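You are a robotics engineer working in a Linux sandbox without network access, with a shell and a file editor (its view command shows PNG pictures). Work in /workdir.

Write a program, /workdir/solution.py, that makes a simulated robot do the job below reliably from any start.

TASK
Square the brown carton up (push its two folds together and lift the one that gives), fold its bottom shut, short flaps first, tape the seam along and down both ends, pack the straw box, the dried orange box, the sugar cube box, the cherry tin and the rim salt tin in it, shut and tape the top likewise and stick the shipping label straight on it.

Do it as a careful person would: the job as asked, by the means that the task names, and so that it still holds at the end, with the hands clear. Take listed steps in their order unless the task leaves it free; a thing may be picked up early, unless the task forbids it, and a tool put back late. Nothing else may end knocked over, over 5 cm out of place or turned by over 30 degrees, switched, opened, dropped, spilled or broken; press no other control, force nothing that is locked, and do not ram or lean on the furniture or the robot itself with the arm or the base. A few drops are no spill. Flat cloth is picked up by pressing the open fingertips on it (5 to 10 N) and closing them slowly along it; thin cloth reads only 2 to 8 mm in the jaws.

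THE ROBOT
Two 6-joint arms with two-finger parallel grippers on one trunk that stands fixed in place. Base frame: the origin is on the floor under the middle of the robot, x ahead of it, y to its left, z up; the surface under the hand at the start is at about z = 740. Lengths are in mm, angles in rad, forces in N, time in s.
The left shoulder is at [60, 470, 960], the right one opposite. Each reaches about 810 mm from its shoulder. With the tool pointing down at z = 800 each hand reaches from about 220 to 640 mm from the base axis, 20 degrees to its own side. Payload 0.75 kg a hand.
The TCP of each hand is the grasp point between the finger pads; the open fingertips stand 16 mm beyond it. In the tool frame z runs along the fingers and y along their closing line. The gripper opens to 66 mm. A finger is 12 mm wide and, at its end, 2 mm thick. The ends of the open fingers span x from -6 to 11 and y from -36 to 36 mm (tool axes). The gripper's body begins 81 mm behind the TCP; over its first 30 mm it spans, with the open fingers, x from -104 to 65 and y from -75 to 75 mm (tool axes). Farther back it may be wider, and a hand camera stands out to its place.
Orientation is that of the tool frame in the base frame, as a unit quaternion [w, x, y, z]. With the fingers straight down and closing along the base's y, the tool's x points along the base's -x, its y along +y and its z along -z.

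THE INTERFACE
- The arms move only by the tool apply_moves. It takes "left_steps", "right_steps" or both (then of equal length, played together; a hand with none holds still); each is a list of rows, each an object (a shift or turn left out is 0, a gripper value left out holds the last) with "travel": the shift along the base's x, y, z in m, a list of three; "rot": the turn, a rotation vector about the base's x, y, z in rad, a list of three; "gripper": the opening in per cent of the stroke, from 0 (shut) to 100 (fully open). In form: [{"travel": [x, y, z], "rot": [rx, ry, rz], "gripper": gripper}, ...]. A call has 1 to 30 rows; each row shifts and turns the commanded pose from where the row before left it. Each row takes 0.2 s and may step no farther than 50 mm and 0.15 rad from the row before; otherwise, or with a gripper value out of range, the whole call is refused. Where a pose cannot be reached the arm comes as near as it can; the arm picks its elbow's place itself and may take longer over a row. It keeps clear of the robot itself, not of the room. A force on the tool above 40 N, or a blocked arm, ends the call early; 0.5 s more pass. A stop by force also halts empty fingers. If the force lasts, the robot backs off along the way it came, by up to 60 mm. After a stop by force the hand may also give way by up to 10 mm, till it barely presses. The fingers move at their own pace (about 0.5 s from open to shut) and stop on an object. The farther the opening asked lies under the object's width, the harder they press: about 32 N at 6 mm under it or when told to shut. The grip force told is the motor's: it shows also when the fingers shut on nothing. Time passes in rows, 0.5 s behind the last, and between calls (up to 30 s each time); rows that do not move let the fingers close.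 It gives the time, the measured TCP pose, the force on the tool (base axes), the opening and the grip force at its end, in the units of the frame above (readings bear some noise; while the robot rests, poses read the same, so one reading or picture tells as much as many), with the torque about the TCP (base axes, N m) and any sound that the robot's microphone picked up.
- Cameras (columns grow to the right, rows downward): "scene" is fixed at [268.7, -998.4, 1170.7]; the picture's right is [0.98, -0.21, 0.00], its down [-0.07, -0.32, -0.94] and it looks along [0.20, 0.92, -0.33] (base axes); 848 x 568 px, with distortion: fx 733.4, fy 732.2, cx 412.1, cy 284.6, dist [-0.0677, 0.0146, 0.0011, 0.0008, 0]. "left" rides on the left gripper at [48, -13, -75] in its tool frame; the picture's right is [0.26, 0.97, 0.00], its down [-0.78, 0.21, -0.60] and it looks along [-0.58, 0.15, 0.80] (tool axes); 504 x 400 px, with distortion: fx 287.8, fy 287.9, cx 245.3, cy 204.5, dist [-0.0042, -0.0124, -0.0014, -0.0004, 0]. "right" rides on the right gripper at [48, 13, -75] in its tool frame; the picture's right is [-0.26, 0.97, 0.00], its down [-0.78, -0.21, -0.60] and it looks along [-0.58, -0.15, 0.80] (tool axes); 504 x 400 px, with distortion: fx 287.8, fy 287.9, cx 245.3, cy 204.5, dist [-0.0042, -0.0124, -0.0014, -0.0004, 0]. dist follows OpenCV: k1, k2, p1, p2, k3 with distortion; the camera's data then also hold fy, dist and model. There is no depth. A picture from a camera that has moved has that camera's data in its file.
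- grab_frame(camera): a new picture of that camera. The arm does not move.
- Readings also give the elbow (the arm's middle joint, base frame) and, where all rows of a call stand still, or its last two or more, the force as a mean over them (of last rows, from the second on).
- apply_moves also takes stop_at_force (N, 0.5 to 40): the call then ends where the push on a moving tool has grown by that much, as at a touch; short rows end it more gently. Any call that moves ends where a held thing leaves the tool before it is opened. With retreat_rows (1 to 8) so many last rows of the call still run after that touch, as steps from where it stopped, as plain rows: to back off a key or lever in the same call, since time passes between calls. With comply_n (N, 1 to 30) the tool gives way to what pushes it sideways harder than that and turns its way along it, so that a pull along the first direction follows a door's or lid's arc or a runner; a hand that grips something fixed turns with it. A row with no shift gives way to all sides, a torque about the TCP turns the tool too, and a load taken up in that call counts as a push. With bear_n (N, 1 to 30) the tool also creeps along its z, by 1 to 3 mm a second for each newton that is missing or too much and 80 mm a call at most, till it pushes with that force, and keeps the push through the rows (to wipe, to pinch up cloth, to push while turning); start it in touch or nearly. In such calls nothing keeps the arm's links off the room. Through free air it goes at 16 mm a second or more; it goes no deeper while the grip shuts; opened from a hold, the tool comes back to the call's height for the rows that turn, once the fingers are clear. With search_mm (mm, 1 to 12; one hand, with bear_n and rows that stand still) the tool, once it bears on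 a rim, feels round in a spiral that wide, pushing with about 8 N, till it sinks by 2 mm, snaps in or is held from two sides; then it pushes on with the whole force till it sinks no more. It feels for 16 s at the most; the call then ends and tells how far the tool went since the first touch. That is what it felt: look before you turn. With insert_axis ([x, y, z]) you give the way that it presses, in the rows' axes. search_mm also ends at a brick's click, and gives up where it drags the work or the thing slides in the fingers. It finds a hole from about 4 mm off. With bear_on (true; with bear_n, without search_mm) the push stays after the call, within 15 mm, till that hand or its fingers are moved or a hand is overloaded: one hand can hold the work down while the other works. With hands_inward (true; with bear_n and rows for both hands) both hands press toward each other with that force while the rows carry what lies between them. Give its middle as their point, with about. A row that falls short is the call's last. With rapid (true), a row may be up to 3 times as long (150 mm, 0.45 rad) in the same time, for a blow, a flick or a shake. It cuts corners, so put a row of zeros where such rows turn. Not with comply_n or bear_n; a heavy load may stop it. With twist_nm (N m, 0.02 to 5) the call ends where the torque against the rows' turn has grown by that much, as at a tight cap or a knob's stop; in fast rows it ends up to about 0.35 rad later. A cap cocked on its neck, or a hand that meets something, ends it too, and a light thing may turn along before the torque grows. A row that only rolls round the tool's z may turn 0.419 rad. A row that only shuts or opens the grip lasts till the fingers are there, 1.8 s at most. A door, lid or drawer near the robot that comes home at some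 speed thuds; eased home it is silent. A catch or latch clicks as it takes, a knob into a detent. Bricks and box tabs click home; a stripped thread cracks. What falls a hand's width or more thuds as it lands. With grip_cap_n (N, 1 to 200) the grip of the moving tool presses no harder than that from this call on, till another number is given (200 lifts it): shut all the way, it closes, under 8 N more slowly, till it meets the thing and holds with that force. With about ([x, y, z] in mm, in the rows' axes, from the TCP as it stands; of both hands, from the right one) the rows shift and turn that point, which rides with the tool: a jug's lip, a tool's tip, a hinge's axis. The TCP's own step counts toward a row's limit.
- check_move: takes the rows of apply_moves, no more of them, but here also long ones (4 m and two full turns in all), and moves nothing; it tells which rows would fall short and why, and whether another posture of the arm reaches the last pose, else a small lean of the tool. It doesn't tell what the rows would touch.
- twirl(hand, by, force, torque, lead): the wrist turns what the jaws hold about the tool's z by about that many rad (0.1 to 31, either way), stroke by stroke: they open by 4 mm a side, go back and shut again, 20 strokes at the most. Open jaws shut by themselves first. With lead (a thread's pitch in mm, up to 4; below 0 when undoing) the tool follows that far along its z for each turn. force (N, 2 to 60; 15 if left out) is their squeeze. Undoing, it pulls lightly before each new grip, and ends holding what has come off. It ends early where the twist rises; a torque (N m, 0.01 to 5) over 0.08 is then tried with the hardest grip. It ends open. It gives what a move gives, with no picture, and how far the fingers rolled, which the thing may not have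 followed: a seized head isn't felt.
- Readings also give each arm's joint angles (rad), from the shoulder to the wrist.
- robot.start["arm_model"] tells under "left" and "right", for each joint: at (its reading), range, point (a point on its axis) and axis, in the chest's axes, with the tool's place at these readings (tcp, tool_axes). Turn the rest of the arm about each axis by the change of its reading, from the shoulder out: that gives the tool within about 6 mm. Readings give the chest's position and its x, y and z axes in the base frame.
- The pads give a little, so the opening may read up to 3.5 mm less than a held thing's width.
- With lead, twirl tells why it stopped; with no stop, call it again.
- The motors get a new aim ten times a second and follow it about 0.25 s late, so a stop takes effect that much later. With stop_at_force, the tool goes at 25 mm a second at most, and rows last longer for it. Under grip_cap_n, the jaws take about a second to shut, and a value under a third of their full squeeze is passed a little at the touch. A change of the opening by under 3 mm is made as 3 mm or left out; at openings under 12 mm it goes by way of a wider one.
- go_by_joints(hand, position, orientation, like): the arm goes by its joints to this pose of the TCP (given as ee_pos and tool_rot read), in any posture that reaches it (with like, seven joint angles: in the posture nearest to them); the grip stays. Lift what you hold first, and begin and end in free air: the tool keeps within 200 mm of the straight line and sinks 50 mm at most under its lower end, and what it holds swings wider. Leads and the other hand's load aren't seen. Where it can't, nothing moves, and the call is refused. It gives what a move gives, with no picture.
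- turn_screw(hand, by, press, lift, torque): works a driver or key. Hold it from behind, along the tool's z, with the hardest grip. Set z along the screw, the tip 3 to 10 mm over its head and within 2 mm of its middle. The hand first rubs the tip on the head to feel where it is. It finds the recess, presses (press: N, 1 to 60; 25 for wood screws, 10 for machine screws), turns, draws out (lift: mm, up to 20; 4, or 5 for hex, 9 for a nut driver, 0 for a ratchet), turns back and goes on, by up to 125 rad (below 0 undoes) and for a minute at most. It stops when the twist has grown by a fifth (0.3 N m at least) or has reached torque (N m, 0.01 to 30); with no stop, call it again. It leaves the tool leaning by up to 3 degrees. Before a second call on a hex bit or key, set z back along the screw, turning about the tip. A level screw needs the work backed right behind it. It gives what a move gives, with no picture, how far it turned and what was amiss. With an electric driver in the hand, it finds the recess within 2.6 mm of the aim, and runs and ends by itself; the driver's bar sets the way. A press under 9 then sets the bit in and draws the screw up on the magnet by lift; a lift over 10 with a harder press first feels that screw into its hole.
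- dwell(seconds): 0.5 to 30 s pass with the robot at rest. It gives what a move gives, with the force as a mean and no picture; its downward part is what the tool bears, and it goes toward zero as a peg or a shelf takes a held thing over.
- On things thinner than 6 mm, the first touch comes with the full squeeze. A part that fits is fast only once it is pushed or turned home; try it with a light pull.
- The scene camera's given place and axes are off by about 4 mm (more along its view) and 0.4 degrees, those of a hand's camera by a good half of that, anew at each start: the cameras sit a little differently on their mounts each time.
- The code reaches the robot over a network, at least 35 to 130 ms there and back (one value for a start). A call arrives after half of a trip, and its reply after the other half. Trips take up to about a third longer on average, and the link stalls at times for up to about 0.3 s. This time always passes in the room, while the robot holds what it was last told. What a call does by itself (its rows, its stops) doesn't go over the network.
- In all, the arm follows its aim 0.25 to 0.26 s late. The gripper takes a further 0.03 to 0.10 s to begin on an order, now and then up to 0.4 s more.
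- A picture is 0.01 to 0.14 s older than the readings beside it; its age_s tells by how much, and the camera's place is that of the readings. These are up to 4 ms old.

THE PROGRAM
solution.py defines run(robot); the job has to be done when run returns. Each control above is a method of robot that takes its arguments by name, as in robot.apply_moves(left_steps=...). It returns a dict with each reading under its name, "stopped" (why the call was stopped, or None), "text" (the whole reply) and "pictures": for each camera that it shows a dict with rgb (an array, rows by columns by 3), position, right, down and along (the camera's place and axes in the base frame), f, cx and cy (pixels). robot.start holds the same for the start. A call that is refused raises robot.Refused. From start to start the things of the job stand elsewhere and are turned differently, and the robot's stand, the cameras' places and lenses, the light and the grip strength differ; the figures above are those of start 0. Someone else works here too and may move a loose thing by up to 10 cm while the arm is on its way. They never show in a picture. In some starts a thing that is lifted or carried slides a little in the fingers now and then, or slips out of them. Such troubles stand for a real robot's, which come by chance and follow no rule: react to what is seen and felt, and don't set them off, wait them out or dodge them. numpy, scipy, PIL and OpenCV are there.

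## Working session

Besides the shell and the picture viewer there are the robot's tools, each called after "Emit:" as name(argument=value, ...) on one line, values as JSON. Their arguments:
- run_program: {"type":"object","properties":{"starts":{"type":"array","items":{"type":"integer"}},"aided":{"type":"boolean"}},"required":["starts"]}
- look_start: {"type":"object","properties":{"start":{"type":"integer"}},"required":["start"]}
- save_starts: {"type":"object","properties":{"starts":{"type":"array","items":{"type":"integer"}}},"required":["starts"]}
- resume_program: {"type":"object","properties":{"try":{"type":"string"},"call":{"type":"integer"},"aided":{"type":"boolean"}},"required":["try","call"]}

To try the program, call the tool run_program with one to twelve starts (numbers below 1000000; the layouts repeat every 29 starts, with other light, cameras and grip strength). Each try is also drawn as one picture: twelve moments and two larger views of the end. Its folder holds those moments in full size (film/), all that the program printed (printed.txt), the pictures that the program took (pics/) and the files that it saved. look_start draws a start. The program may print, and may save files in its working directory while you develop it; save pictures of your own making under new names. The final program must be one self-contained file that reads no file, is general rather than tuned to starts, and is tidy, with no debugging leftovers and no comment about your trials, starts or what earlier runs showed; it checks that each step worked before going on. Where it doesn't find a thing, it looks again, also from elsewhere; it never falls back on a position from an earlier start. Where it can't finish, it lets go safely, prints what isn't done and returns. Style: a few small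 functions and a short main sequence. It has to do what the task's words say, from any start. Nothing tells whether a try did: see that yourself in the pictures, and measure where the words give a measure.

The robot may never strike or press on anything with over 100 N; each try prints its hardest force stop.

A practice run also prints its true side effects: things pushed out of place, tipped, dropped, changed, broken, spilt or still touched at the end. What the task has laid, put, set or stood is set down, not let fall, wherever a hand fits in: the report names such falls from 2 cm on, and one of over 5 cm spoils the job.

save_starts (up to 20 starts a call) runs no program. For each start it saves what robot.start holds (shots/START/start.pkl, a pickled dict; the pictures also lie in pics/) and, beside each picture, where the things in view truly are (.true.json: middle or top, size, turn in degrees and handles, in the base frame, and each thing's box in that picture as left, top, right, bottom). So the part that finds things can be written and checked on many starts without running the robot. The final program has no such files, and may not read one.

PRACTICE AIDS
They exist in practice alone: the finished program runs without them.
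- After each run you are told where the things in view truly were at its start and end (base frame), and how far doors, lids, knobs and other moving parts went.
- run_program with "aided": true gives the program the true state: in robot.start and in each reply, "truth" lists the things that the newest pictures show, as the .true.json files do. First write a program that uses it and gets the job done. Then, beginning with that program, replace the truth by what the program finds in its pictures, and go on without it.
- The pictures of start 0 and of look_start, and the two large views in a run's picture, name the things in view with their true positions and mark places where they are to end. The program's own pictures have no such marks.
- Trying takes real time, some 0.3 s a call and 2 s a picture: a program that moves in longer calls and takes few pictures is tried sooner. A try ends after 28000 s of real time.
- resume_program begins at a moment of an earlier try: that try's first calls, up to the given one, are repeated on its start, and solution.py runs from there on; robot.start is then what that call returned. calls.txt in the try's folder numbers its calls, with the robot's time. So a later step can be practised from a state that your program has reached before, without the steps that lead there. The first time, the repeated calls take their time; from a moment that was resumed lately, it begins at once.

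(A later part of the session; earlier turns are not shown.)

```bash
cd /workdir && cat steps.py && cat solution.py && cat dev.py && ls runs/060_start0
```

```text
from core import *


# ---------------------------------------------------------------- squaring the carton and standing it up

def pusher(contact, push, lean, up=Z):
    """The fingers side by side, their tips at contact, leaning from -up towards push."""
    axes = axes_from(push * sin(lean) - up * cos(lean), x=push * cos(lean) + up * sin(lean))
    return pose(contact, axes) @ pose((-np.interp(lean, (80, 100), (8.6, -1.2)), 0, -16))


def level(degrees):
    return vec(cos(degrees), sin(degrees), 0)


def bearing(v):
    return np.degrees(np.arctan2(v[1], v[0]))


def at_left_fold(arm, fold, square, press, lift=0, lean=24):
    """The shut fingers against the left fold, or so much higher on the wall."""
    contact = apply(fold, (0, -press, lift + np.interp(square, (25, 45), (6, 9))))
    push = min(bearing(-fold[:3, 1]), bearing(contact - arm.shoulder) - 30)
    return pusher(contact, level(push), lean + np.interp(square, (60, 85), (0, 5)))


def at_right_fold(fold, square, press, hover=10):
    """One finger behind the right fold; the other is higher, and comes over the carton as that opens."""
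    tilt, swivel = np.interp(square, (25, 45, 85, 120), (20, 30, 30, 22)), np.interp(square, (45, 85), (-90, -35))
    below = STROKE * sin(tilt) - BOARD - hover
    corner = vec(0, -LENGTH - WIDTH * cos(square) - BOARD * sin(square), BOARD + WIDTH * sin(square))
    tip = corner + vec(0, press + below * min(cos(square) / sin(square), np.interp(square, (45, 65), (-0.2, 0.2))), -below)
    axes = turn(Z, swivel) @ turn(X, tilt) @ turn(Y, np.interp(square, (85, 120), (5, -20))) @ turn(X, 180)
    return fold @ pose(tip, axes) @ pose((1.2, -STROKE / 2, -16))


def both(rig, pairs, **options):
    return rig.move(dict(zip(rig.arms, zip(*pairs))), **options)


def stretch(arm, tool):
    return np.linalg.norm(apply(tool, -Z * HAND) - arm.shoulder)


def square_up(rig, flat):
    """Push the folds together, lifting the right one, and go so far past square that it springs back to it."""
    left, right = rig.arms

    def fold(square, slide):
        return flat @ pose(Y * ((LENGTH + WIDTH) / 2 - slide * np.interp(cos(square), (cos(85), cos(35)), (1, 0))))

    def hands(square, press):
        return at_left_fold(left, fold(square, slide), square, press), at_right_fold(fold(square, slide), square, press)

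    slide = min(range(40, 171, 10), key=lambda by: max(stretch(left, at_left_fold(left, fold(85, by), 85, 0)),
                                                       stretch(right, at_right_fold(fold(85, by), 135, 0))))
    start, end, wide = fold(2, 0), fold(85, slide), hands(2, -7)
    inside = at_left_fold(left, start, 2, 15, 12), shifted(wide[1], Z * 15)
    rig.swing({arm: arm.solve(shifted(tool, Z * 120), arm.q) for arm, tool in zip(rig.arms, inside)}, {left: 0})
    both(rig, [inside])
    rig.go(left, at_left_fold(left, start, 2, -16, 12), at_left_fold(left, start, 2, -8, 9), speed=40)
    rig.settle(left, right)
    both(rig, [wide], speed=50)
    both(rig, [hands(*stage) for stage in ((2, 8), (6, 25), (10, 25))], speed=25); rig.angles('10')
    both(rig, [hands(square, 25) for square in (15, 20, 25)], speed=40); rig.angles('25')
    both(rig, [hands(a, np.interp(a, (25, 45), (25, 3))) for a in range(30, 86, 5)], speed=70); rig.angles('85')
    rig.go(right, at_right_fold(end, 85, 2, -7), speed=40); rig.angles('held'); rig.show('', right)
    rig.go(left, at_left_fold(left, end, 85, -7, 4), at_left_fold(left, end, 85, 0, 45, 44), speed=60); rig.angles('left up')
    both(rig, [(at_left_fold(left, end, a, 50 * cos(a) - 2, 45, 44), at_right_fold(end, a, 3, -7))
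               for a in range(90, 106, 5)], speed=50); rig.angles('105'); rig.show()
    rig.go(left, shifted(left.goal, flat[:3, 1] * 130 + Z * 100)); rig.angles('left off')
    for r in ((110,115,120),(125,130,135)):
        rig.go(right, *(at_right_fold(end, a, 0, -7) for a in r), speed=70); rig.angles(str(r[-1])); rig.show('', right)
    rig.call('dwell', seconds=10)
    rig.go(right, *(at_right_fold(end, a, -2, -3) for a in range(130, 89, -5)), speed=70); rig.angles('90')
    rig.go(right, at_right_fold(end, 90, -10, 60), speed=40); rig.angles('free')
    return end @ pose((0, -LENGTH / 2, BOARD + WIDTH / 2), LYING)


def on_wall(carton, normal, up, lean, gap=0, at=(0, 0, 0)):
    """The open fingertips on the wall with this outward normal, the hand leaning towards up (carton's axes)."""
    reach = abs(normal @ vec(LENGTH, WIDTH, 0)) / 2 + BOARD + gap
    return carton @ pusher(normal * reach + at, -normal, lean, up)


def turn_over(rig, start, end, normal, at, via=()):
    """Press the carton between both hands, which hold only when nearly level, and set it down as end."""
    up = unit(between(start, via[0], 1)[2, :3] if via else start[2, :3] + end[2, :3])

    def hands(carton, gap=0):
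        return [on_wall(carton, normal * arm.side, up, 77, gap, at) for arm in rig.arms]

    def squeeze(carton, force):
        return {arm: carton[:3, :3] @ normal * -arm.side * force for arm in rig.arms}

    def raised(carton):
        return shifted(carton, Z * (TABLE + 180 - carton[2, 3]))

    wide = hands(start, 25)
    rig.swing({arm: arm.solve(shifted(tool, Z * 150), arm.q) for arm, tool in zip(rig.arms, wide)},
              {arm: STROKE for arm in rig.arms}); rig.angles('above')
    both(rig, [wide, hands(start, 10)])
    rig.settle(*rig.arms); rig.angles('near')
    both(rig, [hands(start)], speed=30)
    rig.bear(squeeze(start, 13)); rig.angles('grip'); rig.show()
    both(rig, [hands(raised(start))], speed=80); rig.angles('lifted')
    for a, b in zip((start, *via), (*via, end)):
        both(rig, [hands(between(raised(a), raised(b), t)) for t in np.linspace(0, 1, 10)[1:]], loads=squeeze(b, 13))
        rig.angles('turned'); rig.show()
    both(rig, [hands(shifted(end, -Z * 2))], speed=50); rig.angles('down'); rig.show()
    rig.bear(squeeze(end, 0))
    both(rig, [hands(end, 25), [shifted(tool, Z * 170) for tool in hands(end, 40)]]); rig.angles('free')


def standing(x, y, heading, height):
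    """The carton's middle, x towards its left end and z up."""
    return on_table(x, y, heading + 90, height)


ON_FLAPS, ON_BOTTOM = HINGE_HEIGHTS[0] + FLAP, HINGE_HEIGHTS[0] + BOARD / 2


def ease(arm, poses, branch=1):
    """How far (rad, or dm of reach) the arm stays from its limits on the way through these poses."""
    margin, last = 1, None
    for tool in poses:
        found = [q for q in arm.solutions(tool, 0) if q[4] * branch > 0]
        if not found or last is not None and np.abs(found[0] - last).max() > 2:
            return -1
        last = found[0]
        margin = min(margin, (605 - stretch(arm, tool)) / 100, abs(last[4]) - 0.1,
                     *(last - arm.offset - LOW), *(HIGH - last + arm.offset))
    return margin


def easiest(arm, ways, enough=0.3, branch=1):
    """The first of these lists of poses that the arm follows with ease, or else the easiest."""
    return max(ways, key=lambda poses: min(enough, ease(arm, poses, branch)))


def above(rig, tools, height=120, grips=None):
    rig.swing({arm: arm.solve(shifted(tool, Z * height), parked(arm)) for arm, tool in tools.items()}, grips)


def hinge_of(carton, normal):
    """The middle of the upper hinge of the wall with this outward normal (carton's axes)."""
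    return apply(carton, normal * (abs(normal @ vec(LENGTH, WIDTH, 0)) + BOARD) / 2 + Z * HINGE_HEIGHTS[int(abs(normal[0]))])


def on_flap(carton, normal, angle, axes, radius=62, gap=0):
    """The shut fingertips on the outer face of a flap that is folded in by this angle."""
    outward = carton[:3, :3] @ normal
    face = outward * cos(angle) + Z * sin(angle)
    contact = hinge_of(carton, normal) + (Z * cos(angle) - outward * sin(angle)) * radius + face * (BOARD / 2 + gap)
    return pose(contact, axes) @ pose((-3.7 + 4.9 * np.clip(4 * face @ axes[:, 0], -1, 1), 0, -16))


def folding(arm, carton, normal, angle):
    """The poses by which a steep hand folds a flap in by this angle."""
    inward = carton[:3, :3] @ -normal
    aside = np.cross(Z, inward)
    aside = aside * np.sign(aside @ (carton[:3, 3] - arm.shoulder))

    def way(lean, along, roll):
        axes = axes_from(inward * sin(lean) + aside * sin(along) - Z * cos(lean) * cos(along), x=inward * roll)
        start = on_flap(carton, normal, 0, axes, gap=22)
        return [shifted(start, Z * 50), start] + [on_flap(carton, normal, a, axes) for a in np.linspace(0, angle, 15)]

    return easiest(arm, [way(lean, along, roll) for along in (0, 15, 30, 42) for lean in (20, 10) for roll in (1, -1)])


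def fold_short_flaps(rig, carton, angle):
    """Fold both in together, so that the carton doesn't slide, and so far that they stay nearly shut."""
    ways = {arm: folding(arm, carton, X * arm.side, angle) for arm in rig.arms}
    above(rig, {arm: way[0] for arm, way in ways.items()}, 0, {arm: 0 for arm in rig.arms}); rig.angles('above')
    rig.move({arm: way[1:2] for arm, way in ways.items()})
    rig.settle(*rig.arms); rig.angles('near')
    rig.move({arm: way[2:] for arm, way in ways.items()}, speed=70); rig.angles('fold')
    rig.call("dwell", seconds=5)
    rig.move({arm: [way[-4], way[-6], shifted(way[-6], Z * 130)] for arm, way in ways.items()}); rig.angles('off')


def fold_long_flaps(rig, carton):
    """One hand holds both short flaps down while the other starts a long one. Both end pressing on their flaps."""
    def wedge(arm, along):
        own = carton[:3, 1] * -arm.side
        aside = carton[:3, 0] * np.sign(carton[:3, 0] @ (carton[:3, 3] - arm.shoulder))
        axes = axes_from(-own * sin(20) + aside * sin(along) - Z * cos(20) * cos(along), x=own)
        tips = carton[:3, 3] - own * 17 + aside * 0.6 * along + Z * (HINGE_HEIGHTS[1] - 19 - 0.2 * along)
        tool = pose(tips, axes) @ pose((-3.7, 0, -16))
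        return [shifted(tool, Z * 60) @ pose(-Z * 60), shifted(tool, Z * 50), tool]

    def dragging(arm, askew):
        normal, push = Y * -arm.side, turn(Z, askew) @ carton[:3, 1] * arm.side

        def on_edge(angle):
            edge = hinge_of(carton, normal) + (Z * cos(angle) + carton[:3, 1] * arm.side * sin(angle)) * FLAP
            back = np.interp(angle, (30, 70), (32, 18))
            axes = pusher(edge, push, np.interp(angle, (10, 45, 75), (82, 68, 57)))[:3, :3]
            return pose(edge - Z * 2, axes) @ pose((np.interp(back, (0, 22, 66), (1.2, 7, 27)), 0, back - 16))

        way = [on_edge(angle) for angle in range(0, 76, 5)]
        return [shifted(way[0], Z * 50), shifted(way[0], Z * 14), *way,
                *(on_flap(carton, normal, angle, way[-1][:3, :3]) for angle in (82, 90))]

    wedges = {arm: easiest(arm, [wedge(arm, along) for along in (0, 15, 28)]) for arm in rig.arms}
    holder, first = sorted(rig.arms, key=lambda arm: -ease(arm, wedges[arm]))
    hold, drag = wedges[holder], easiest(first, [dragging(first, askew) for askew in (20, 35, 50)])
    above(rig, {holder: hold[0], first: drag[0]}, 0, {holder: STROKE, first: 0}); rig.angles('above')
    rig.move({holder: hold[1:2], first: drag[1:2]})
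    rig.settle(*rig.arms)
    rig.go(holder, hold[2], speed=60); rig.angles('wedged'); rig.show(); rig.snap()
    for i in (2,5,8):
        rig.go(first, *drag[i:i+3], speed=50); rig.angles('drag'); rig.show('', first)
    rig.snap()
    rig.go(holder, hold[1], hold[0]); rig.angles('unwedged')
    rig.go(first, *drag[11:], speed=50); rig.angles('first shut')
    rig.bear({first: -Z * 10}); rig.angles('clamped'); rig.show('', first)
    second = folding(holder, carton, Y * -holder.side, 90)
    above(rig, {holder: second[0]}, 0, {holder: 0}); rig.angles('second')
    rig.go(holder, *second[1:], speed=70)
    rig.bear({holder: -Z * 10}); rig.angles('second shut'); rig.show()


def swivel(rig, start, end):
    """Pinch a standing flap and slide the carton round by it."""
    def way(arm, along, lean, roll):
        axes = turn(Y, lean) @ turn(Z, roll) @ DOWN
        grip = inverse(start) @ pose(hinge_of(start, Y * -arm.side), start[:3, :3]) @ pose((along, 0, FLAP - 35), axes)
        held = [between(start, end, t) @ grip for t in np.linspace(0, 1, 7)]
        return [shifted(held[0], Z * 70), *held, shifted(held[-1], Z * 70)]

    options = [(arm, easiest(arm, [way(arm, along, lean, roll) for lean in (0, 20, -20, 35, -35)
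                                   for along in (0, 45, -45, 90, -90) for roll in (0, 180)])) for arm in rig.arms]
    arm, poses = max(options, key=lambda option: ease(*option))
    above(rig, {arm: poses[0]}, 0, {arm: 40})
    rig.go(arm, poses[1])
    rig.settle(arm)
    rig.grip(arm, 0); rig.angles('pinched'); rig.show('', arm)
    rig.go(arm, *poses[2:-1], speed=90)
    rig.settle(arm); rig.angles('swivelled')
    rig.grip(arm, 40)
    rig.go(arm, poses[-1]); rig.angles('let go')
import sys; sys.path.insert(0,'/workdir')
from dev import *
from steps import *
def run(robot):
    g=DevRig.resume(robot,'057_start0','swivelled'); L,R=g.arms
    D=standing(433,-51,59,ON_FLAPS); g.mem['D']=D
    park(g,L,R)
    fold_long_flaps(g,D); g.snap(); g.mark('long')
import pickle,sys,os
from core import *
np.set_printoptions(suppress=True,linewidth=200,precision=2)
class DevRig(Rig):
    n=0; verbose=True
    def __init__(s,robot):
        s.truth={}; s.mem={}; s.states={}; super().__init__(robot)
    def take(s,r):
        s.seen=[]
        for t in r.get('truth') or []: s.truth[t['name']]=t; s.seen.append(t['name'])
        return super().take(r)
    def call(s,control,**k):
        r=super().call(control,**k); s.n+=1
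        if control=='apply_moves':
            with open('load.pkl','ab') as f: pickle.dump([(a.name,a.q,a.true_joints(a.read),a.slack,s.force(a),np.array(r[a.name+'_wrist_torque'])) for a in s.arms],f)
        extra=[l for l in r['text'].split('\n') if not l.startswith(('stops so far','left_','right_','time_s','chest','left joints','right joints','pictures','truth'))]
        if extra and control!='grab_frame': print(f'  #{s.n} >>',extra)
        return r
    def show(s,tag='',*arms):
        for a in arms or s.arms:
            t,g=a.tool,a.goal
            print(f"#{s.n} {tag} {a.name[0]} p{np.round(t[:3,3]).astype(int)} e{np.round(t[:3,3]-g[:3,3],1)} er{np.round(np.degrees(rotvec(t[:3,:3]@g[:3,:3].T)),1)} F{np.round(s.force(a)).astype(int)} w{s.width(a)} q{np.round(a.read,1)}")
    def snap(s,cam='scene',tag=''):
        cam=getattr(cam,'name',cam)
        r=s.call('grab_frame',camera=cam); p=r['pictures'][cam]; name=f'p_{s.n:03d}{tag}_{cam}'
        cv2.imwrite(name+'.png',p['rgb'][:,:,::-1])
        pickle.dump(dict(pic=p,truth=r.get('truth'),r={k:v for k,v in s.reply.items() if k not in('pictures','truth')},arms=s.arms,tones=s.tones),open(name+'.pkl','wb'))
        return p
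    def look(s,arm=None,tag=''):
        name=arm.name if arm else 'scene'
        view=View(s.snap(name,tag),arm); s.tones.setdefault(name,view.balance(s.tones.get(name))); return view
    def angles(s,tag=''):
        t=s.truth; c=t.get('brown carton',{}); i=t.get('brown carton inside',{})
        short=lambda k:''.join(w[0] if w not in('back','bottom') else {'back':'k','bottom':'B'}[w] for w in k.split()[2:]).replace('tf','T').replace('Bf','B')
        print(f'#{s.n} {tag}','front' ,c.get('centre') if 'brown carton' in s.seen else None,c.get('yaw'),c.get('tilt'),'in',i.get('top'),i.get('yaw'),' '.join(f"{short(k)}={t[k]['now']:.{1 if 'wall' in k else 0}f}" for k in sorted(s.seen) if 'now' in t[k] and 'carton' in k and abs(t[k]['now'])>.9 and 'back wall' not in k))
    def mark(s,name):
        d={k:v for k,v in s.__dict__.items() if k not in('robot','reply','states')}
        s.states[name]=pickle.dumps(d); pickle.dump(s.states,open('marks.pkl','wb')); print(f'== mark {name} at call {s.n}')
    @classmethod
    def resume(cls,robot,run,name):
        s=cls.__new__(cls); s.states=pickle.load(open(f'/workdir/runs/{run}/marks.pkl','rb'))
        s.__dict__.update(pickle.loads(s.states[name])); s.robot=robot
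        for a in s.arms: a.adrift=getattr(a,'adrift',False); a.load=getattr(a,'load',np.zeros(3))
        s.take(robot.start); pickle.dump(s.states,open('marks.pkl','wb')); return s
DOWN=turn(Y,180)
def cal0(rig):
    rig.left.offset=np.radians([0.53,-0.1,0.1,-0.14,-2.0,0.3]); rig.left.mount=vec(3.8,1.4,-3.6,*np.radians([.19,-.43,0]))
    rig.right.offset=np.radians([1.48,0.0,-0.02,-3.08,-1.0,1.97]); rig.right.mount=vec(-1.9,-.2,2.5,*np.radians([-.25,-.15,0]))
    for a in rig.arms: rig.resync(a)
def viewpose(arm,eye,at,down):
    return pose(eye,axes_from(np.array(at,float)-eye,y=np.array(down,float)))@inverse(arm.camera)
def load(f):
    d=pickle.load(open(f,'rb')); cam=f.split('_')[-1][:-4]
    arm={'left':d['arms'][0],'right':d['arms'][1]}.get(cam); v=View(d['pic'],arm); v.d=d; v.balance(d.get('tones',{}).get(cam)); return v
def ortho(v,frame,ur,vr,s=3,grid=20,gamma=.55):
    """picture of the xy plane of frame; x to the right, y up"""
    u=np.arange(ur[0],ur[1],1/s); w=np.arange(vr[1],vr[0],-1/s); U,V=np.meshgrid(u,w)
    uv=v.project(apply(frame,np.stack([U,V,0*U],-1))).astype(np.float32)
    im=cv2.remap(v.rgb[:,:,::-1],uv[...,0],uv[...,1],cv2.INTER_CUBIC); im=np.clip(255*(im/255.)**gamma,0,255).astype(np.uint8); o=im.copy()
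    for a in range(int(np.ceil(ur[0]/grid))*grid,ur[1],grid):
        c=int((a-ur[0])*s); cv2.line(o,(c,0),(c,9999),(0,255,0),1); cv2.putText(im,str(a),(c+2,12),0,.4,(0,255,255),1)
    for a in range(int(np.ceil(vr[0]/grid))*grid,vr[1],grid):
        c=int((vr[1]-a)*s); cv2.line(o,(0,c),(9999,c),(0,255,0),1); cv2.putText(im,str(a),(2,c-2),0,.4,(0,255,255),1)
    return cv2.addWeighted(im,.75,o,.25,0)
calls.txt
film
film.png
load.pkl
marks.pkl
p_112_scene.pkl
p_112_scene.png
p_116_scene.pkl
p_116_scene.png
p_123_scene.pkl
p_123_scene.png
pics
printed.txt
solution.py
```

```bash
cd /workdir && cat runs/060_start0/printed.txt && cat fake.py mont.py && python3 -c "
import cv2,numpy as np
ims=[cv2.resize(cv2.imread(f'runs/060_start0/p_{n}_scene.png')[120:480,230:650],None,fx=2,fy=2,interpolation=cv2.INTER_CUBIC) for n in (112,116)]
cv2.imwrite('v/m.png',np.hstack(ims))"
```

```text
#106 above front [384.0, -123.0, 876.0] -31.0 90 in [439.0, -48.0, 921.0] -84.0 lB=78 lw=87.7 rB=81 rw=87.7
#111 wedged front [383.0, -122.0, 876.0] -31.0 90 in [439.0, -48.0, 921.0] -84.0 lB=101 lw=87.7 rB=98 rw=87.7
#111  l p[ 474    7 1032] e[-0.1  0.3 -3.4] er[-0.   0.4  0. ] F[13 -9 -3] w0.0 q[0.5 0.7 1.2 1.5 1.2 1.3]
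#111  r p[440 -38 922] e[-0.4 -0.1  0.5] er[ 0.3 -0.   0.1] F[2 2 6] w65.5 q[ 0.8  0.6  1.2  0.1  1.  -0.3]
#113 drag front [383.0, -122.0, 876.0] -31.0 90 in [439.0, -48.0, 921.0] -84.0 kB=8 lB=101 lw=87.7 rB=99 rw=87.7
#113  l p[ 469   -3 1026] e[2.2 3.6 5.9] er[-0.6  0.   0.3] F[0 4 7] w0.0 q[0.6 0.7 1.2 1.6 1.2 1.3]
#114 drag front [387.0, -125.0, 876.0] -31.0 90 in [439.0, -48.0, 921.0] -84.0 kB=11 lB=101 lw=87.8 rB=98 rw=87.8
#114  l p[ 472  -11 1023] e[16.2 14.7 11.5] er[-1.   0.7  1.8] F[-3 17  5] w0.0 q[0.6 0.7 1.1 1.4 1.2 1.4]
#115 drag front [392.0, -130.0, 876.0] -30.0 90 in [439.0, -48.0, 921.0] -84.0 kB=9 lB=100 lw=88.1 rB=98 rw=88.1
#115  l p[ 478  -13 1021] e[31.3 26.1 24.2] er[-2.5  0.7  3.9] F[-2 27 14] w0.0 q[0.6 0.7 1.1 1.3 1.1 1.5]
#117 unwedged front [384.0, -138.0, 876.0] -30.0 90 in [439.0, -48.0, 921.0] -84.0 kB=22 kT=-3 lB=83 lw=89.7 rB=84 rw=89.7
#118 first shut front [402.0, -75.0, 877.0] -32.0 90 in [439.0, -48.0, 921.0] -84.0 kB=78 kT=7 lB=89 lw=89.6 rB=89 rw=89.6
#119 clamped front [403.0, -70.0, 876.0] -32.0 90 in [439.0, -48.0, 921.0] -84.0 kB=90 kT=3 lB=90 lw=89.6 rB=90 rw=89.6
#119  l p[446 -18 933] e[-1.9 -0.9 -6.7] er[-0.3  0.6 -0.3] F[ 7 -7 15] w0.0 q[0.7 0.8 1.2 1.1 1.1 1.5]
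#120 second front [403.0, -69.0, 876.0] -32.0 90 in [439.0, -48.0, 921.0] -84.0 kB=90 kT=3 lB=90 lw=89.7 rB=90 rw=89.7
#122 second shut front [411.0, -58.0, 876.0] -32.0 90 in [439.0, -48.0, 921.0] -84.0 kB=90 kT=12 fB=2 fT=-4 lB=90 lw=89.6 rB=90 rw=89.6
#122  l p[453 -11 930] e[ 4.9  6.1 -9.4] er[0.3 0.  0.2] F[ 2  2 13] w0.0 q[0.6 0.8 1.2 1.1 1.1 1.5]
#122  r p[419 -73 941] e[-2.3 -2.9 -6.8] er[-0.8  0.5  0. ] F[ 1 -2 15] w0.0 q[ 0.8  0.4  1.4  0.1  1.  -0.3]
== mark long at call 123
"""offline reach + collision check"""
from lay import *
def boxpts(lo,hi,n=(3,3,2)): return np.stack(np.meshgrid(*[np.linspace(a,b,k) for a,b,k in zip(lo,hi,n)],indexing='ij'),-1).reshape(-1,3)
def handpts(w):
    P=[boxpts((-22,-75,-105),(22,75,-78),(2,7,2)),boxpts((45,-30,-97),(65,30,-75),(2,3,2)),boxpts((-104,-25,-140),(-55,25,-97),(3,3,3)),boxpts((-30,-30,-200),(30,30,-105),(2,2,4))]
    for s in(1,-1):
        for z,xs,t in((16,(-1.2,8.6),2),(-6,(-7,12.9),11.7),(-28,(-17,20),17),(-50,(-27,27),20),(-78,(-27,27),20)):
            P.append([(x,s*(w/2+y),z) for x in xs for y in(0,t)])
    return np.vstack(P)
def sd(P,M,size):
    q=np.abs(apply(inverse(M),P))-np.array(size)/2
    return np.linalg.norm(np.maximum(q,0),axis=-1)+np.minimum(q.max(-1),0)
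def obstacles(i):
    t=truth(i); F=on_table(*flat(t)); O={}
    for k,v in t.items():
        if 'carton' in k or 'label' in k or 'gun' in k: continue
        O[k]=(pose(v['centre'],turn(Z,v['yaw'])),v['size'])
    l=t['shipping label']; M=pose(l['centre'],turn(Z,l['yaw']+90))
    O['label']=(M,(114,76,2)); O['feeder']=(M@pose((26,0,-38)),(106,100,74))
    G=F@pose((39,-313,29),turn(Z,5))
    if os.path.exists('/workdir/guns.pkl'):
        g=pickle.load(open('/workdir/guns.pkl','rb')).get(i)
        if g is not None: G=pose(g['centre'],turn(Z,g['yaw']))
    O['roll']=(G@pose((36.5,9.5,0)),(100,100,58)); O['handle']=(G@pose((-88,-17,0)),(130,20,36)); O['nose']=(G@pose((115,-35,0)),(80,56,58))
    O['platform']=(pose((32,0,683)),(300,1600,300)); O['table']=(pose((600,0,690)),(700,2000,100))
    O['leaflet']=(F@pose((215+45,-50,120),turn(Y,22)),(4,330,260))
    return O,F,G
class Fake(Rig):
    def __init__(s,i):
        s.i=i; s.O,s.F,s.G=obstacles(i); s.left,s.right=s.arms=Arm('left',1),Arm('right',-1); s.mem={}; s.tag=''; s.near={}; s.skip=set(); s.worst={}; s.held={}
        for a in s.arms: a.q=a.read=parked(a); a.w=66
    def angles(s,tag=''): s.tag=tag or s.tag
    def show(s,*a): pass
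    def snap(s,*a,**k): pass
    def mark(s,*a): pass
    def call(s,*a,**k): pass
    def settle(s,*a,**k): pass
    def jump(s,arm,q): arm.q=arm.read=q
    def width(s,arm): return arm.w
    def body(s,arm):
        T,pts,_=arm.chain(arm.q); sh,el,wr=pts[0],pts[2],pts[3]
        H=apply(T,handpts(arm.w)); A=np.vstack([np.linspace(wr,el,7),np.linspace(el,sh,6)[1:4]])
        if arm in s.held: H=np.vstack([H,apply(T,s.held[arm])])
        return np.vstack([H,A]),np.r_[np.zeros(len(H)),np.full(len(A),38)]
    def note(s,k,d):
        if d<s.near.get(k,(1e9,))[0]: s.near[k]=(d,s.tag)
    def play(s,tracks,grips=None,loads=None,**o):
        for a,w in (grips or {}).items(): a.w=w
        for i in range(max(map(len,tracks.values()))):
            for a,tr in tracks.items():
                q=tr[min(i,len(tr)-1)]; s.note(a.name[0]+'-jointstep',15-np.abs(q-a.q).max()*30); a.q=a.read=q
                P,r=s.body(a)
                for k,(M,size) in s.O.items():
                    if k not in s.skip: s.note(a.name[0]+'-'+k,(sd(P,M,size)-r).min()+(10 if k=='table' else 0))
                s.note(a.name[0]+'-reach',605-np.linalg.norm(a.chain(q)[1][3]-a.shoulder))
                s.note(a.name[0]+'-range',np.degrees(min((q-LOW).min(),(HIGH-q).min())))
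            (P,r),(Q,u)=s.body(s.left),s.body(s.right)
            s.note('arms',(np.linalg.norm(P[:,None]-Q,axis=2)-r[:,None]-u).min()-8)
        return True
def check(fn,layouts=range(29),lim=8,quiet=False):
    B={}
    for i in layouts:
        g=Fake(i)
        try: fn(g)
        except Failed as e: B.setdefault(f'FAIL@{g.tag}:{str(e)[:14]}',[]).append(str(i))
        for k,(d,t) in g.near.items():
            if d<lim: B.setdefault(f'{k}@{t}',[]).append(f'{i}:{d:.0f}')
    if not quiet:
        for k,v in B.items(): print('  ',k,' '.join(v[:12]),f'(+{len(v)-12})' if len(v)>12 else '')
    return B
import sys,glob,cv2,numpy as np,os
# mont.py run pattern cols scale
run=sorted(glob.glob(f'/workdir/runs/{sys.argv[1]}*'))[-1] if sys.argv[1]!='last' else sorted(glob.glob('/workdir/runs/*'),key=os.path.getmtime)[-1]
fs=sorted(sum([glob.glob(f'{run}/{p}') for p in sys.argv[2].split(',')],[])); cols=int(sys.argv[3]); H=int(sys.argv[4])
ims=[]
for f in fs:
    im=cv2.imread(f); s=H/im.shape[0]
    im=cv2.resize(im,None,fx=s,fy=s,interpolation=cv2.INTER_CUBIC if s>1 else cv2.INTER_AREA)
    im=np.clip(255*(im/255.)**.75,0,255).astype(np.uint8)
    cv2.putText(im,os.path.basename(f)[:-4],(5,18),0,.6,(0,255,255),2); ims.append(im)
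W=max(i.shape[1] for i in ims)
ims=[np.pad(i,((0,H-i.shape[0]),(0,W-i.shape[1]),(0,0))) for i in ims]
while len(ims)%cols: ims.append(ims[0]*0)
cv2.imwrite('/workdir/v/m.png',np.vstack([np.hstack(ims[i:i+cols]) for i in range(0,len(ims),cols)])); print(run,len(fs))
```

View /workdir/v/m.png

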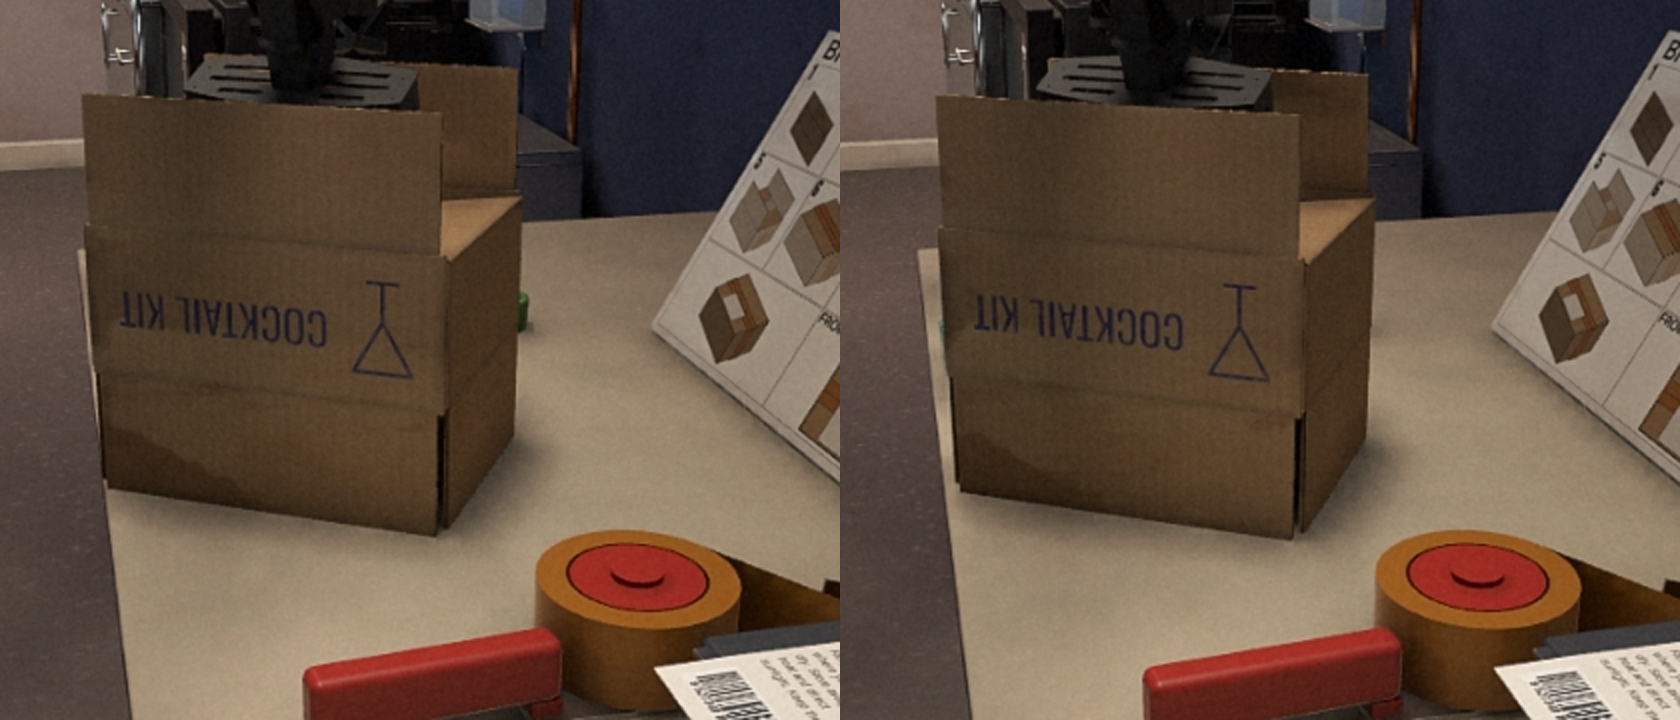

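```bash
cd /workdir && python3 -c "
import cv2,numpy as np
ims=[cv2.resize(cv2.imread(f'runs/060_start0/p_{n}_scene.png')[0:240,220:560],None,fx=2.6,fy=2.6,interpolation=cv2.INTER_CUBIC) for n in (112,116)]
im=np.hstack(ims); im=np.clip(255*(im/255.)**.45,0,255).astype(np.uint8)
cv2.imwrite('v/m.png',im)"
```

```text
(no output)
```

View /workdir/v/m.png

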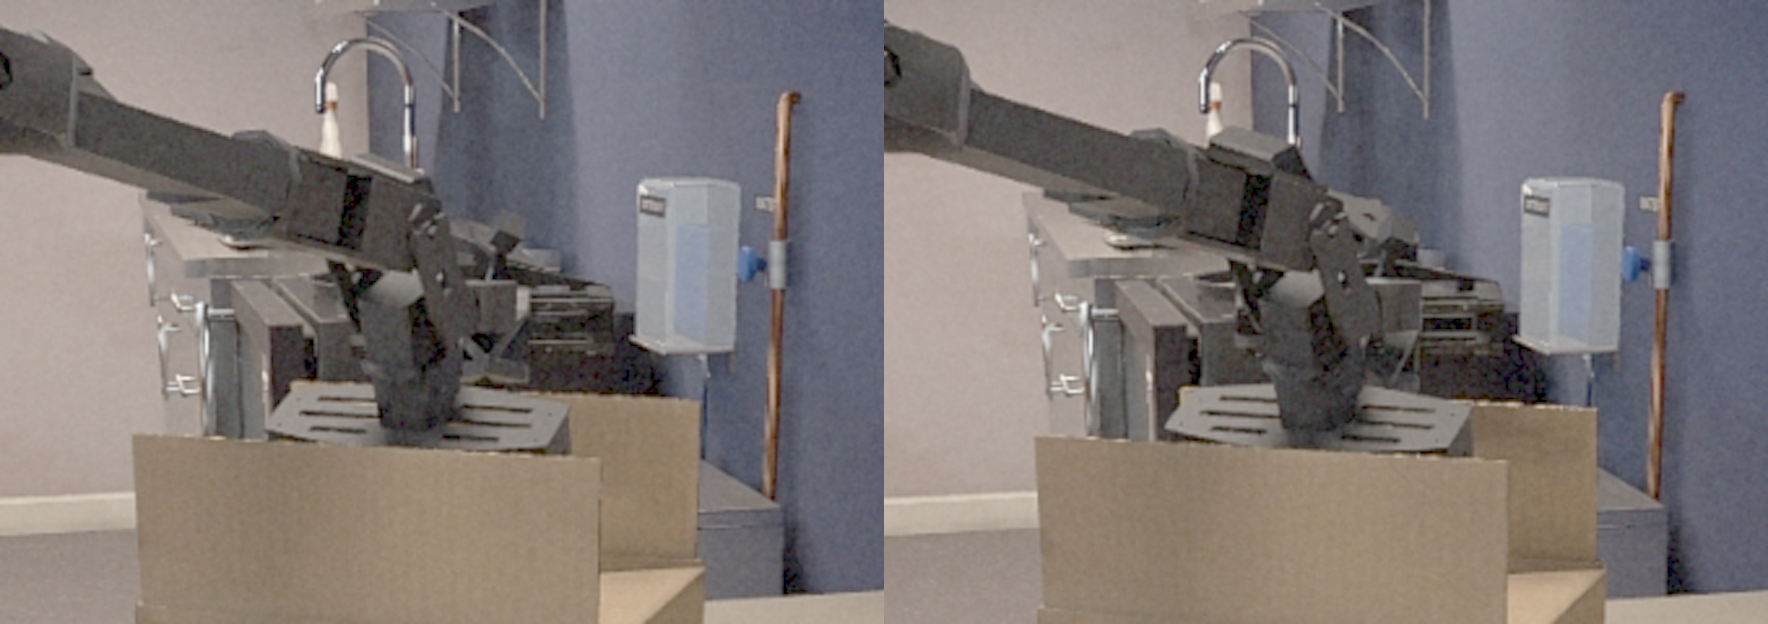

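```bash
cd /workdir && cat runs/059_start0/printed.txt; echo; cat runs/058_start0/printed.txt; echo; tail -n 16 runs/057_start0/printed.txt; cat runs/057_start0/solution.py; ls runs/059_start0
```

```text
#106 above front [384.0, -123.0, 876.0] -31.0 90 in [439.0, -48.0, 921.0] -84.0 lB=78 lw=87.7 rB=81 rw=87.7
#110 wedged front [383.0, -122.0, 876.0] -30.0 90 in [439.0, -48.0, 921.0] -84.0 lB=101 lw=87.7 rB=98 rw=87.7
#110  l p[ 492   59 1000] e[-0.6 -0.4 -2.3] er[-0.   0.5  0.1] F[0 0 3] w0.0 q[0.4 0.7 1.2 1.5 1.3 1.2]
#110  r p[441 -38 922] e[-0.   0.4  1.2] er[ 0.1 -0.5  0.3] F[2 1 6] w65.5 q[ 0.8  0.6  1.2  0.1  1.  -0.3]
#112 drag front [382.0, -123.0, 876.0] -31.0 90 in [439.0, -48.0, 921.0] -84.0 kB=7 lw=87.7 rB=99 rw=87.7
#112  l p[479  34 996] e[ 3.6  4.3 -5.1] er[0.3 0.4 0.4] F[14 -2 -2] w0.0 q[0.5 0.7 1.2 1.5 1.2 1.2]
#113 drag front [380.0, -127.0, 876.0] -32.0 90 in [439.0, -48.0, 921.0] -84.0 kB=13 fT=2 lw=88.5 rB=99 rw=88.5
#113  l p[473  22 995] e[ 6.8  7.4 -0.8] er[-0.1  0.2  1. ] F[-2  8  3] w0.0 q[0.5 0.7 1.3 1.5 1.2 1.2]
#114 drag front [371.0, -145.0, 876.0] -30.0 90 in [439.0, -48.0, 921.0] -84.0 kB=10 fT=2 lw=87.7 rB=99 rw=87.7
#114  l p[465  10 991] e[5.  4.8 8.4] er[-0.9 -0.2  0.8] F[3 3 6] w0.0 q[0.5 0.7 1.3 1.5 1.2 1.2]
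#116 unwedged front [362.0, -161.0, 876.0] -30.0 90 in [439.0, -48.0, 921.0] -84.0 kB=1 fT=2 lw=88.8 rB=81 rw=88.8
#117 first shut front [351.0, -179.0, 876.0] -30.0 90 in [439.0, -48.0, 921.0] -84.0 kB=2 fT=2 lw=88.1 rB=80 rw=88.1
#118 clamped front [351.0, -180.0, 876.0] -30.0 90 in [439.0, -48.0, 921.0] -84.0 kB=2 fT=2 lw=88.1 rB=80 rw=88.1
#118  l p[448 -10 913] e[ -3.3   2.2 -26.8] er[ 2.   1.3 -0.5] F[-1  1  2] w0.0 q[0.6 0.8 1.1 1.  1.1 1.6]
#119 second front [351.0, -180.0, 876.0] -30.0 90 in [439.0, -48.0, 921.0] -84.0 kB=2 fT=2 lw=88.1 rB=80 rw=88.1
#121 second shut front [351.0, -180.0, 876.0] -30.0 90 in [439.0, -48.0, 921.0] -84.0 kB=2 fT=2 lw=88.1 rB=80 rw=88.1
#121  l p[448 -10 911] e[ -3.6   2.4 -29. ] er[ 2.2  1.5 -0.5] F[-2  2  2] w0.0 q[0.6 0.8 1.1 1.  1.1 1.6]
#121  r p[418 -73 925] e[ -3.6  -3.5 -23.1] er[-2.1  1.6  0.2] F[2 1 3] w0.0 q[ 0.8  0.5  1.4  0.1  1.  -0.3]
== mark long at call 122

#79 above front [354.0, -59.0, 876.0] -84.0 90 in [440.0, -50.0, 921.0] -84.0 lw=89.8 rw=89.8
#83 near front [354.0, -59.0, 876.0] -84.0 90 in [440.0, -50.0, 921.0] -84.0 lw=89.8 rw=89.8
#84 fold front [354.0, -59.0, 876.0] -84.0 90 in [440.0, -50.0, 921.0] -84.0 lB=32 lw=89.8 rB=30 rw=89.8
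#85 fold front [354.0, -59.0, 876.0] -84.0 90 in [440.0, -50.0, 921.0] -84.0 lB=81 lw=89.7 rB=82 rw=89.7
#86 fold front [352.0, -59.0, 876.0] -84.0 90 in [440.0, -50.0, 921.0] -84.0 kT=-1 fT=2 lB=130 lw=89.5 rB=131 rw=89.5
#88 135 0 front [353.0, -59.0, 876.0] -84.0 90 in [440.0, -50.0, 921.0] -84.0 lB=130 lw=89.5 rB=132 rw=89.5
#88  l p[434  25 904] e[-2.3 -3.9  6.9] er[-0.7 -0.2 -0.1] F[ 11 -13   2] w0.0 q[0.8 0.7 1.1 0.3 1.1 2.4]
#88  r p[ 452 -129  901] e[-1.3  3.4  4.2] er[ 0.7 -0.3  0.3] F[3 5 5] w0.0 q[0.6 0.5 1.4 0.4 1.1 1.9]
#89 rest front [353.0, -58.0, 876.0] -84.0 90 in [440.0, -50.0, 921.0] -84.0 lB=71 lw=89.5 rB=72 rw=89.5
#92 135 30 front [353.0, -59.0, 876.0] -84.0 90 in [440.0, -50.0, 921.0] -84.0 fT=1 lB=129 lw=89.4 rB=137 rw=89.4
#92  l p[436  28 907] e[-0.6 -0.5 10. ] er[-0.9 -0.4 -0.1] F[ 4 -5  1] w0.0 q[0.8 0.7 1.1 0.3 1.1 2.4]
#92  r p[ 451 -133  896] e[-2.9 -0.2 -0.6] er[0.6 0.1 0.1] F[-2  0  3] w0.0 q[0.6 0.5 1.4 0.4 1.1 1.9]
#93 rest front [353.0, -59.0, 876.0] -84.0 90 in [440.0, -50.0, 921.0] -84.0 lB=79 lw=89.4 rB=83 rw=89.4
#96 135 30 front [353.0, -60.0, 876.0] -84.0 90 in [440.0, -50.0, 921.0] -84.0 fT=1 lB=129 lw=89.2 rB=136 rw=89.2
#96  l p[437  28 908] e[ 0.3 -1.  10.9] er[-1.3 -0.8  0.1] F[ 3 -4  1] w0.0 q[0.8 0.7 1.1 0.3 1.1 2.4]
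#96  r p[ 451 -132  896] e[-2.5  0.2 -1.2] er[0.3 0.4 0.1] F[-1  2  2] w0.0 q[0.6 0.5 1.4 0.4 1.1 1.9]
#97 rest front [353.0, -60.0, 876.0] -84.0 90 in [440.0, -50.0, 921.0] -84.0 lB=80 lw=89.2 rB=83 rw=89.2
#99 142 0 front [354.0, -60.0, 876.0] -84.0 90 in [440.0, -50.0, 921.0] -84.0 fT=1 lB=139 lw=89.1 rB=140 rw=89.1
#99  l p[434  31 897] e[-2.4 -3.3  5.7] er[-0.8 -0.  -0.2] F[ 10 -14   1] w0.0 q[0.8 0.7 1.2 0.3 1.1 2.4]
#99  r p[ 452 -136  894] e[-1.9  2.   1.9] er[ 0.7 -0.2  0.1] F[7 5 3] w0.0 q[0.6 0.5 1.4 0.4 1.1 1.9]
#100 rest front [354.0, -60.0, 876.0] -84.0 90 in [440.0, -50.0, 921.0] -84.0 lB=82 lw=89.1 rB=84 rw=89.1
#102 150 0 front [351.0, -61.0, 876.0] -84.0 90 in [440.0, -50.0, 921.0] -84.0 fT=3 lB=138 lw=89.6 rB=139 rw=89.6
#102  l p[431  31 899] e[-4.5 -9.8 12.1] er[-1.7 -0.4  0.2] F[ 12 -20   2] w0.0 q[0.8 0.6 1.2 0.3 1.  2.4]
#102  r p[ 449 -136  894] e[-5.5  9.4  7.3] er[ 1.3 -0.1  0.3] F[ 8 15  4] w0.0 q[0.6 0.5 1.5 0.4 1.1 1.8]
#103 rest front [351.0, -61.0, 876.0] -84.0 90 in [440.0, -50.0, 921.0] -84.0 lB=82 lw=89.6 rB=84 rw=89.6
#105 160 0 front [345.0, -60.0, 876.0] -83.0 90 in [440.0, -50.0, 921.0] -84.0 fT=5 lB=138 lw=89.7 rB=138 rw=89.7
#105  l p[427  33 899] e[ -6.9 -17.8  17.4] er[-2.8 -0.3  0.5] F[ 13 -28   4] w0.0 q[0.8 0.6 1.3 0.3 1.  2.3]
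#105  r p[ 446 -135  896] e[-9.8 19.7 14.4] er[ 2.2 -0.2  0.5] F[ 8 23  3] w0.0 q[0.6 0.5 1.5 0.5 1.  1.8]
#106 rest front [349.0, -60.0, 876.0] -83.0 90 in [440.0, -50.0, 921.0] -84.0 lB=83 lw=89.8 rB=84 rw=89.8

#110 fold front [393.0, -118.0, 876.0] -31.0 90 in [439.0, -48.0, 921.0] -84.0 kB=11 kT=4 fB=14 lB=78 lw=90.1 rB=81 rw=90.1
#110  l p[ 484   34 1001] e[18.2 17.4  6.8] er[ 0.3 -1.6  2.1] F[-2 19  1] w0.0 q[0.7 0.5 1.2 0.3 0.9 1.6]
#110  r p[ 400 -115  999] e[-1.7 -7.4  0.1] er[-1.   0.1 -0.1] F[-14 -21   0] w0.0 q[ 0.8  0.2  1.5  0.1  1.1 -0.3]
#111 fold front [404.0, -90.0, 876.0] -35.0 91 in [455.0, -18.0, 919.0] -35.0 kB=14 kT=16 fB=12 fT=-3 lB=79 lw=89.7 rB=81 rw=89.7
#111  l p[513  50 988] e[60.6 56.7 17.7] er[-0.1 -2.7  7.3] F[12 27 12] w0.0 q[0.7 0.5 1.2 0.2 0.8 1.7]
#111  r p[414 -96 974] e[ -1.6 -12.6  -0.5] er[-1.9  0.7 -0.2] F[-21 -27   4] w0.0 q[ 0.8  0.4  1.4  0.1  1.1 -0.3]
  #112 >> ['stopped in row 1 (left hand): the arm was blocked (hand on something outside); the commanded pose is now the measured one']
#112 fold front [404.0, -83.0, 876.0] -37.0 90 in [456.0, -13.0, 921.0] -37.0 kB=12 kT=3 fB=7 fT=-2 lB=78 lw=89.4 rB=81 rw=89.4
#112  l p[518  53 989] e[0. 0. 0.] er[0. 0. 0.] F[ 7 -3  4] w0.0 q[0.7 0.5 1.2 0.2 0.8 1.7]
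#112  r p[415 -96 974] e[0. 0. 0.] er[0. 0. 0.] F[-2 -1  0] w0.0 q[ 0.8  0.4  1.4  0.1  1.1 -0.3]
== mark long at call 113
  #115 >> ['stopped in row 7 (left hand): the force on the tool passed its limit at 40 N (the readings are from after the stop); the commanded pose is now the measured one']
#115 back front [419.0, -78.0, 876.0] -35.0 90 in [468.0, -7.0, 921.0] -35.0 kB=13 kT=4 fB=5 fT=-2 lB=78 lw=89.5 rB=81 rw=89.5
#116 off front [430.0, -84.0, 876.0] -36.0 90 in [481.0, -14.0, 921.0] -36.0 kT=3 fB=1 fT=-1 lB=77 lw=88.0 rB=80 rw=88.0
#119 parked front [430.0, -84.0, 876.0] -36.0 90 in [481.0, -14.0, 921.0] -36.0 fB=1
== mark folded at call 120
import sys; sys.path.insert(0,'/workdir')
from dev import *
from steps import *
def run(robot):
    g=DevRig.resume(robot,'056_start0','short'); L,R=g.arms
    C=standing(443,-50,6,ON_FLAPS); D=standing(435,-50,60,ON_FLAPS); g.mem['D']=D
    swivel(g,C,D); g.mark('swivelled')
    W=fold_pair(g,D,-Y,95)
    g.snap(); g.mark('long')
    g.call('dwell',seconds=30)
    g.move({a:w[-2:-8:-1] for a,w in W.items()},speed=90); g.angles('back')
    g.move({a:[shifted(a.goal,Z*90)] for a in W}); g.angles('off')
    park(g,L,R); g.angles('parked'); g.snap(); g.mark('folded')
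calls.txt
film
film.png
load.pkl
marks.pkl
p_111_scene.pkl
p_111_scene.png
p_115_scene.pkl
p_115_scene.png
p_122_scene.pkl
p_122_scene.png
pics
printed.txt
solution.py
```

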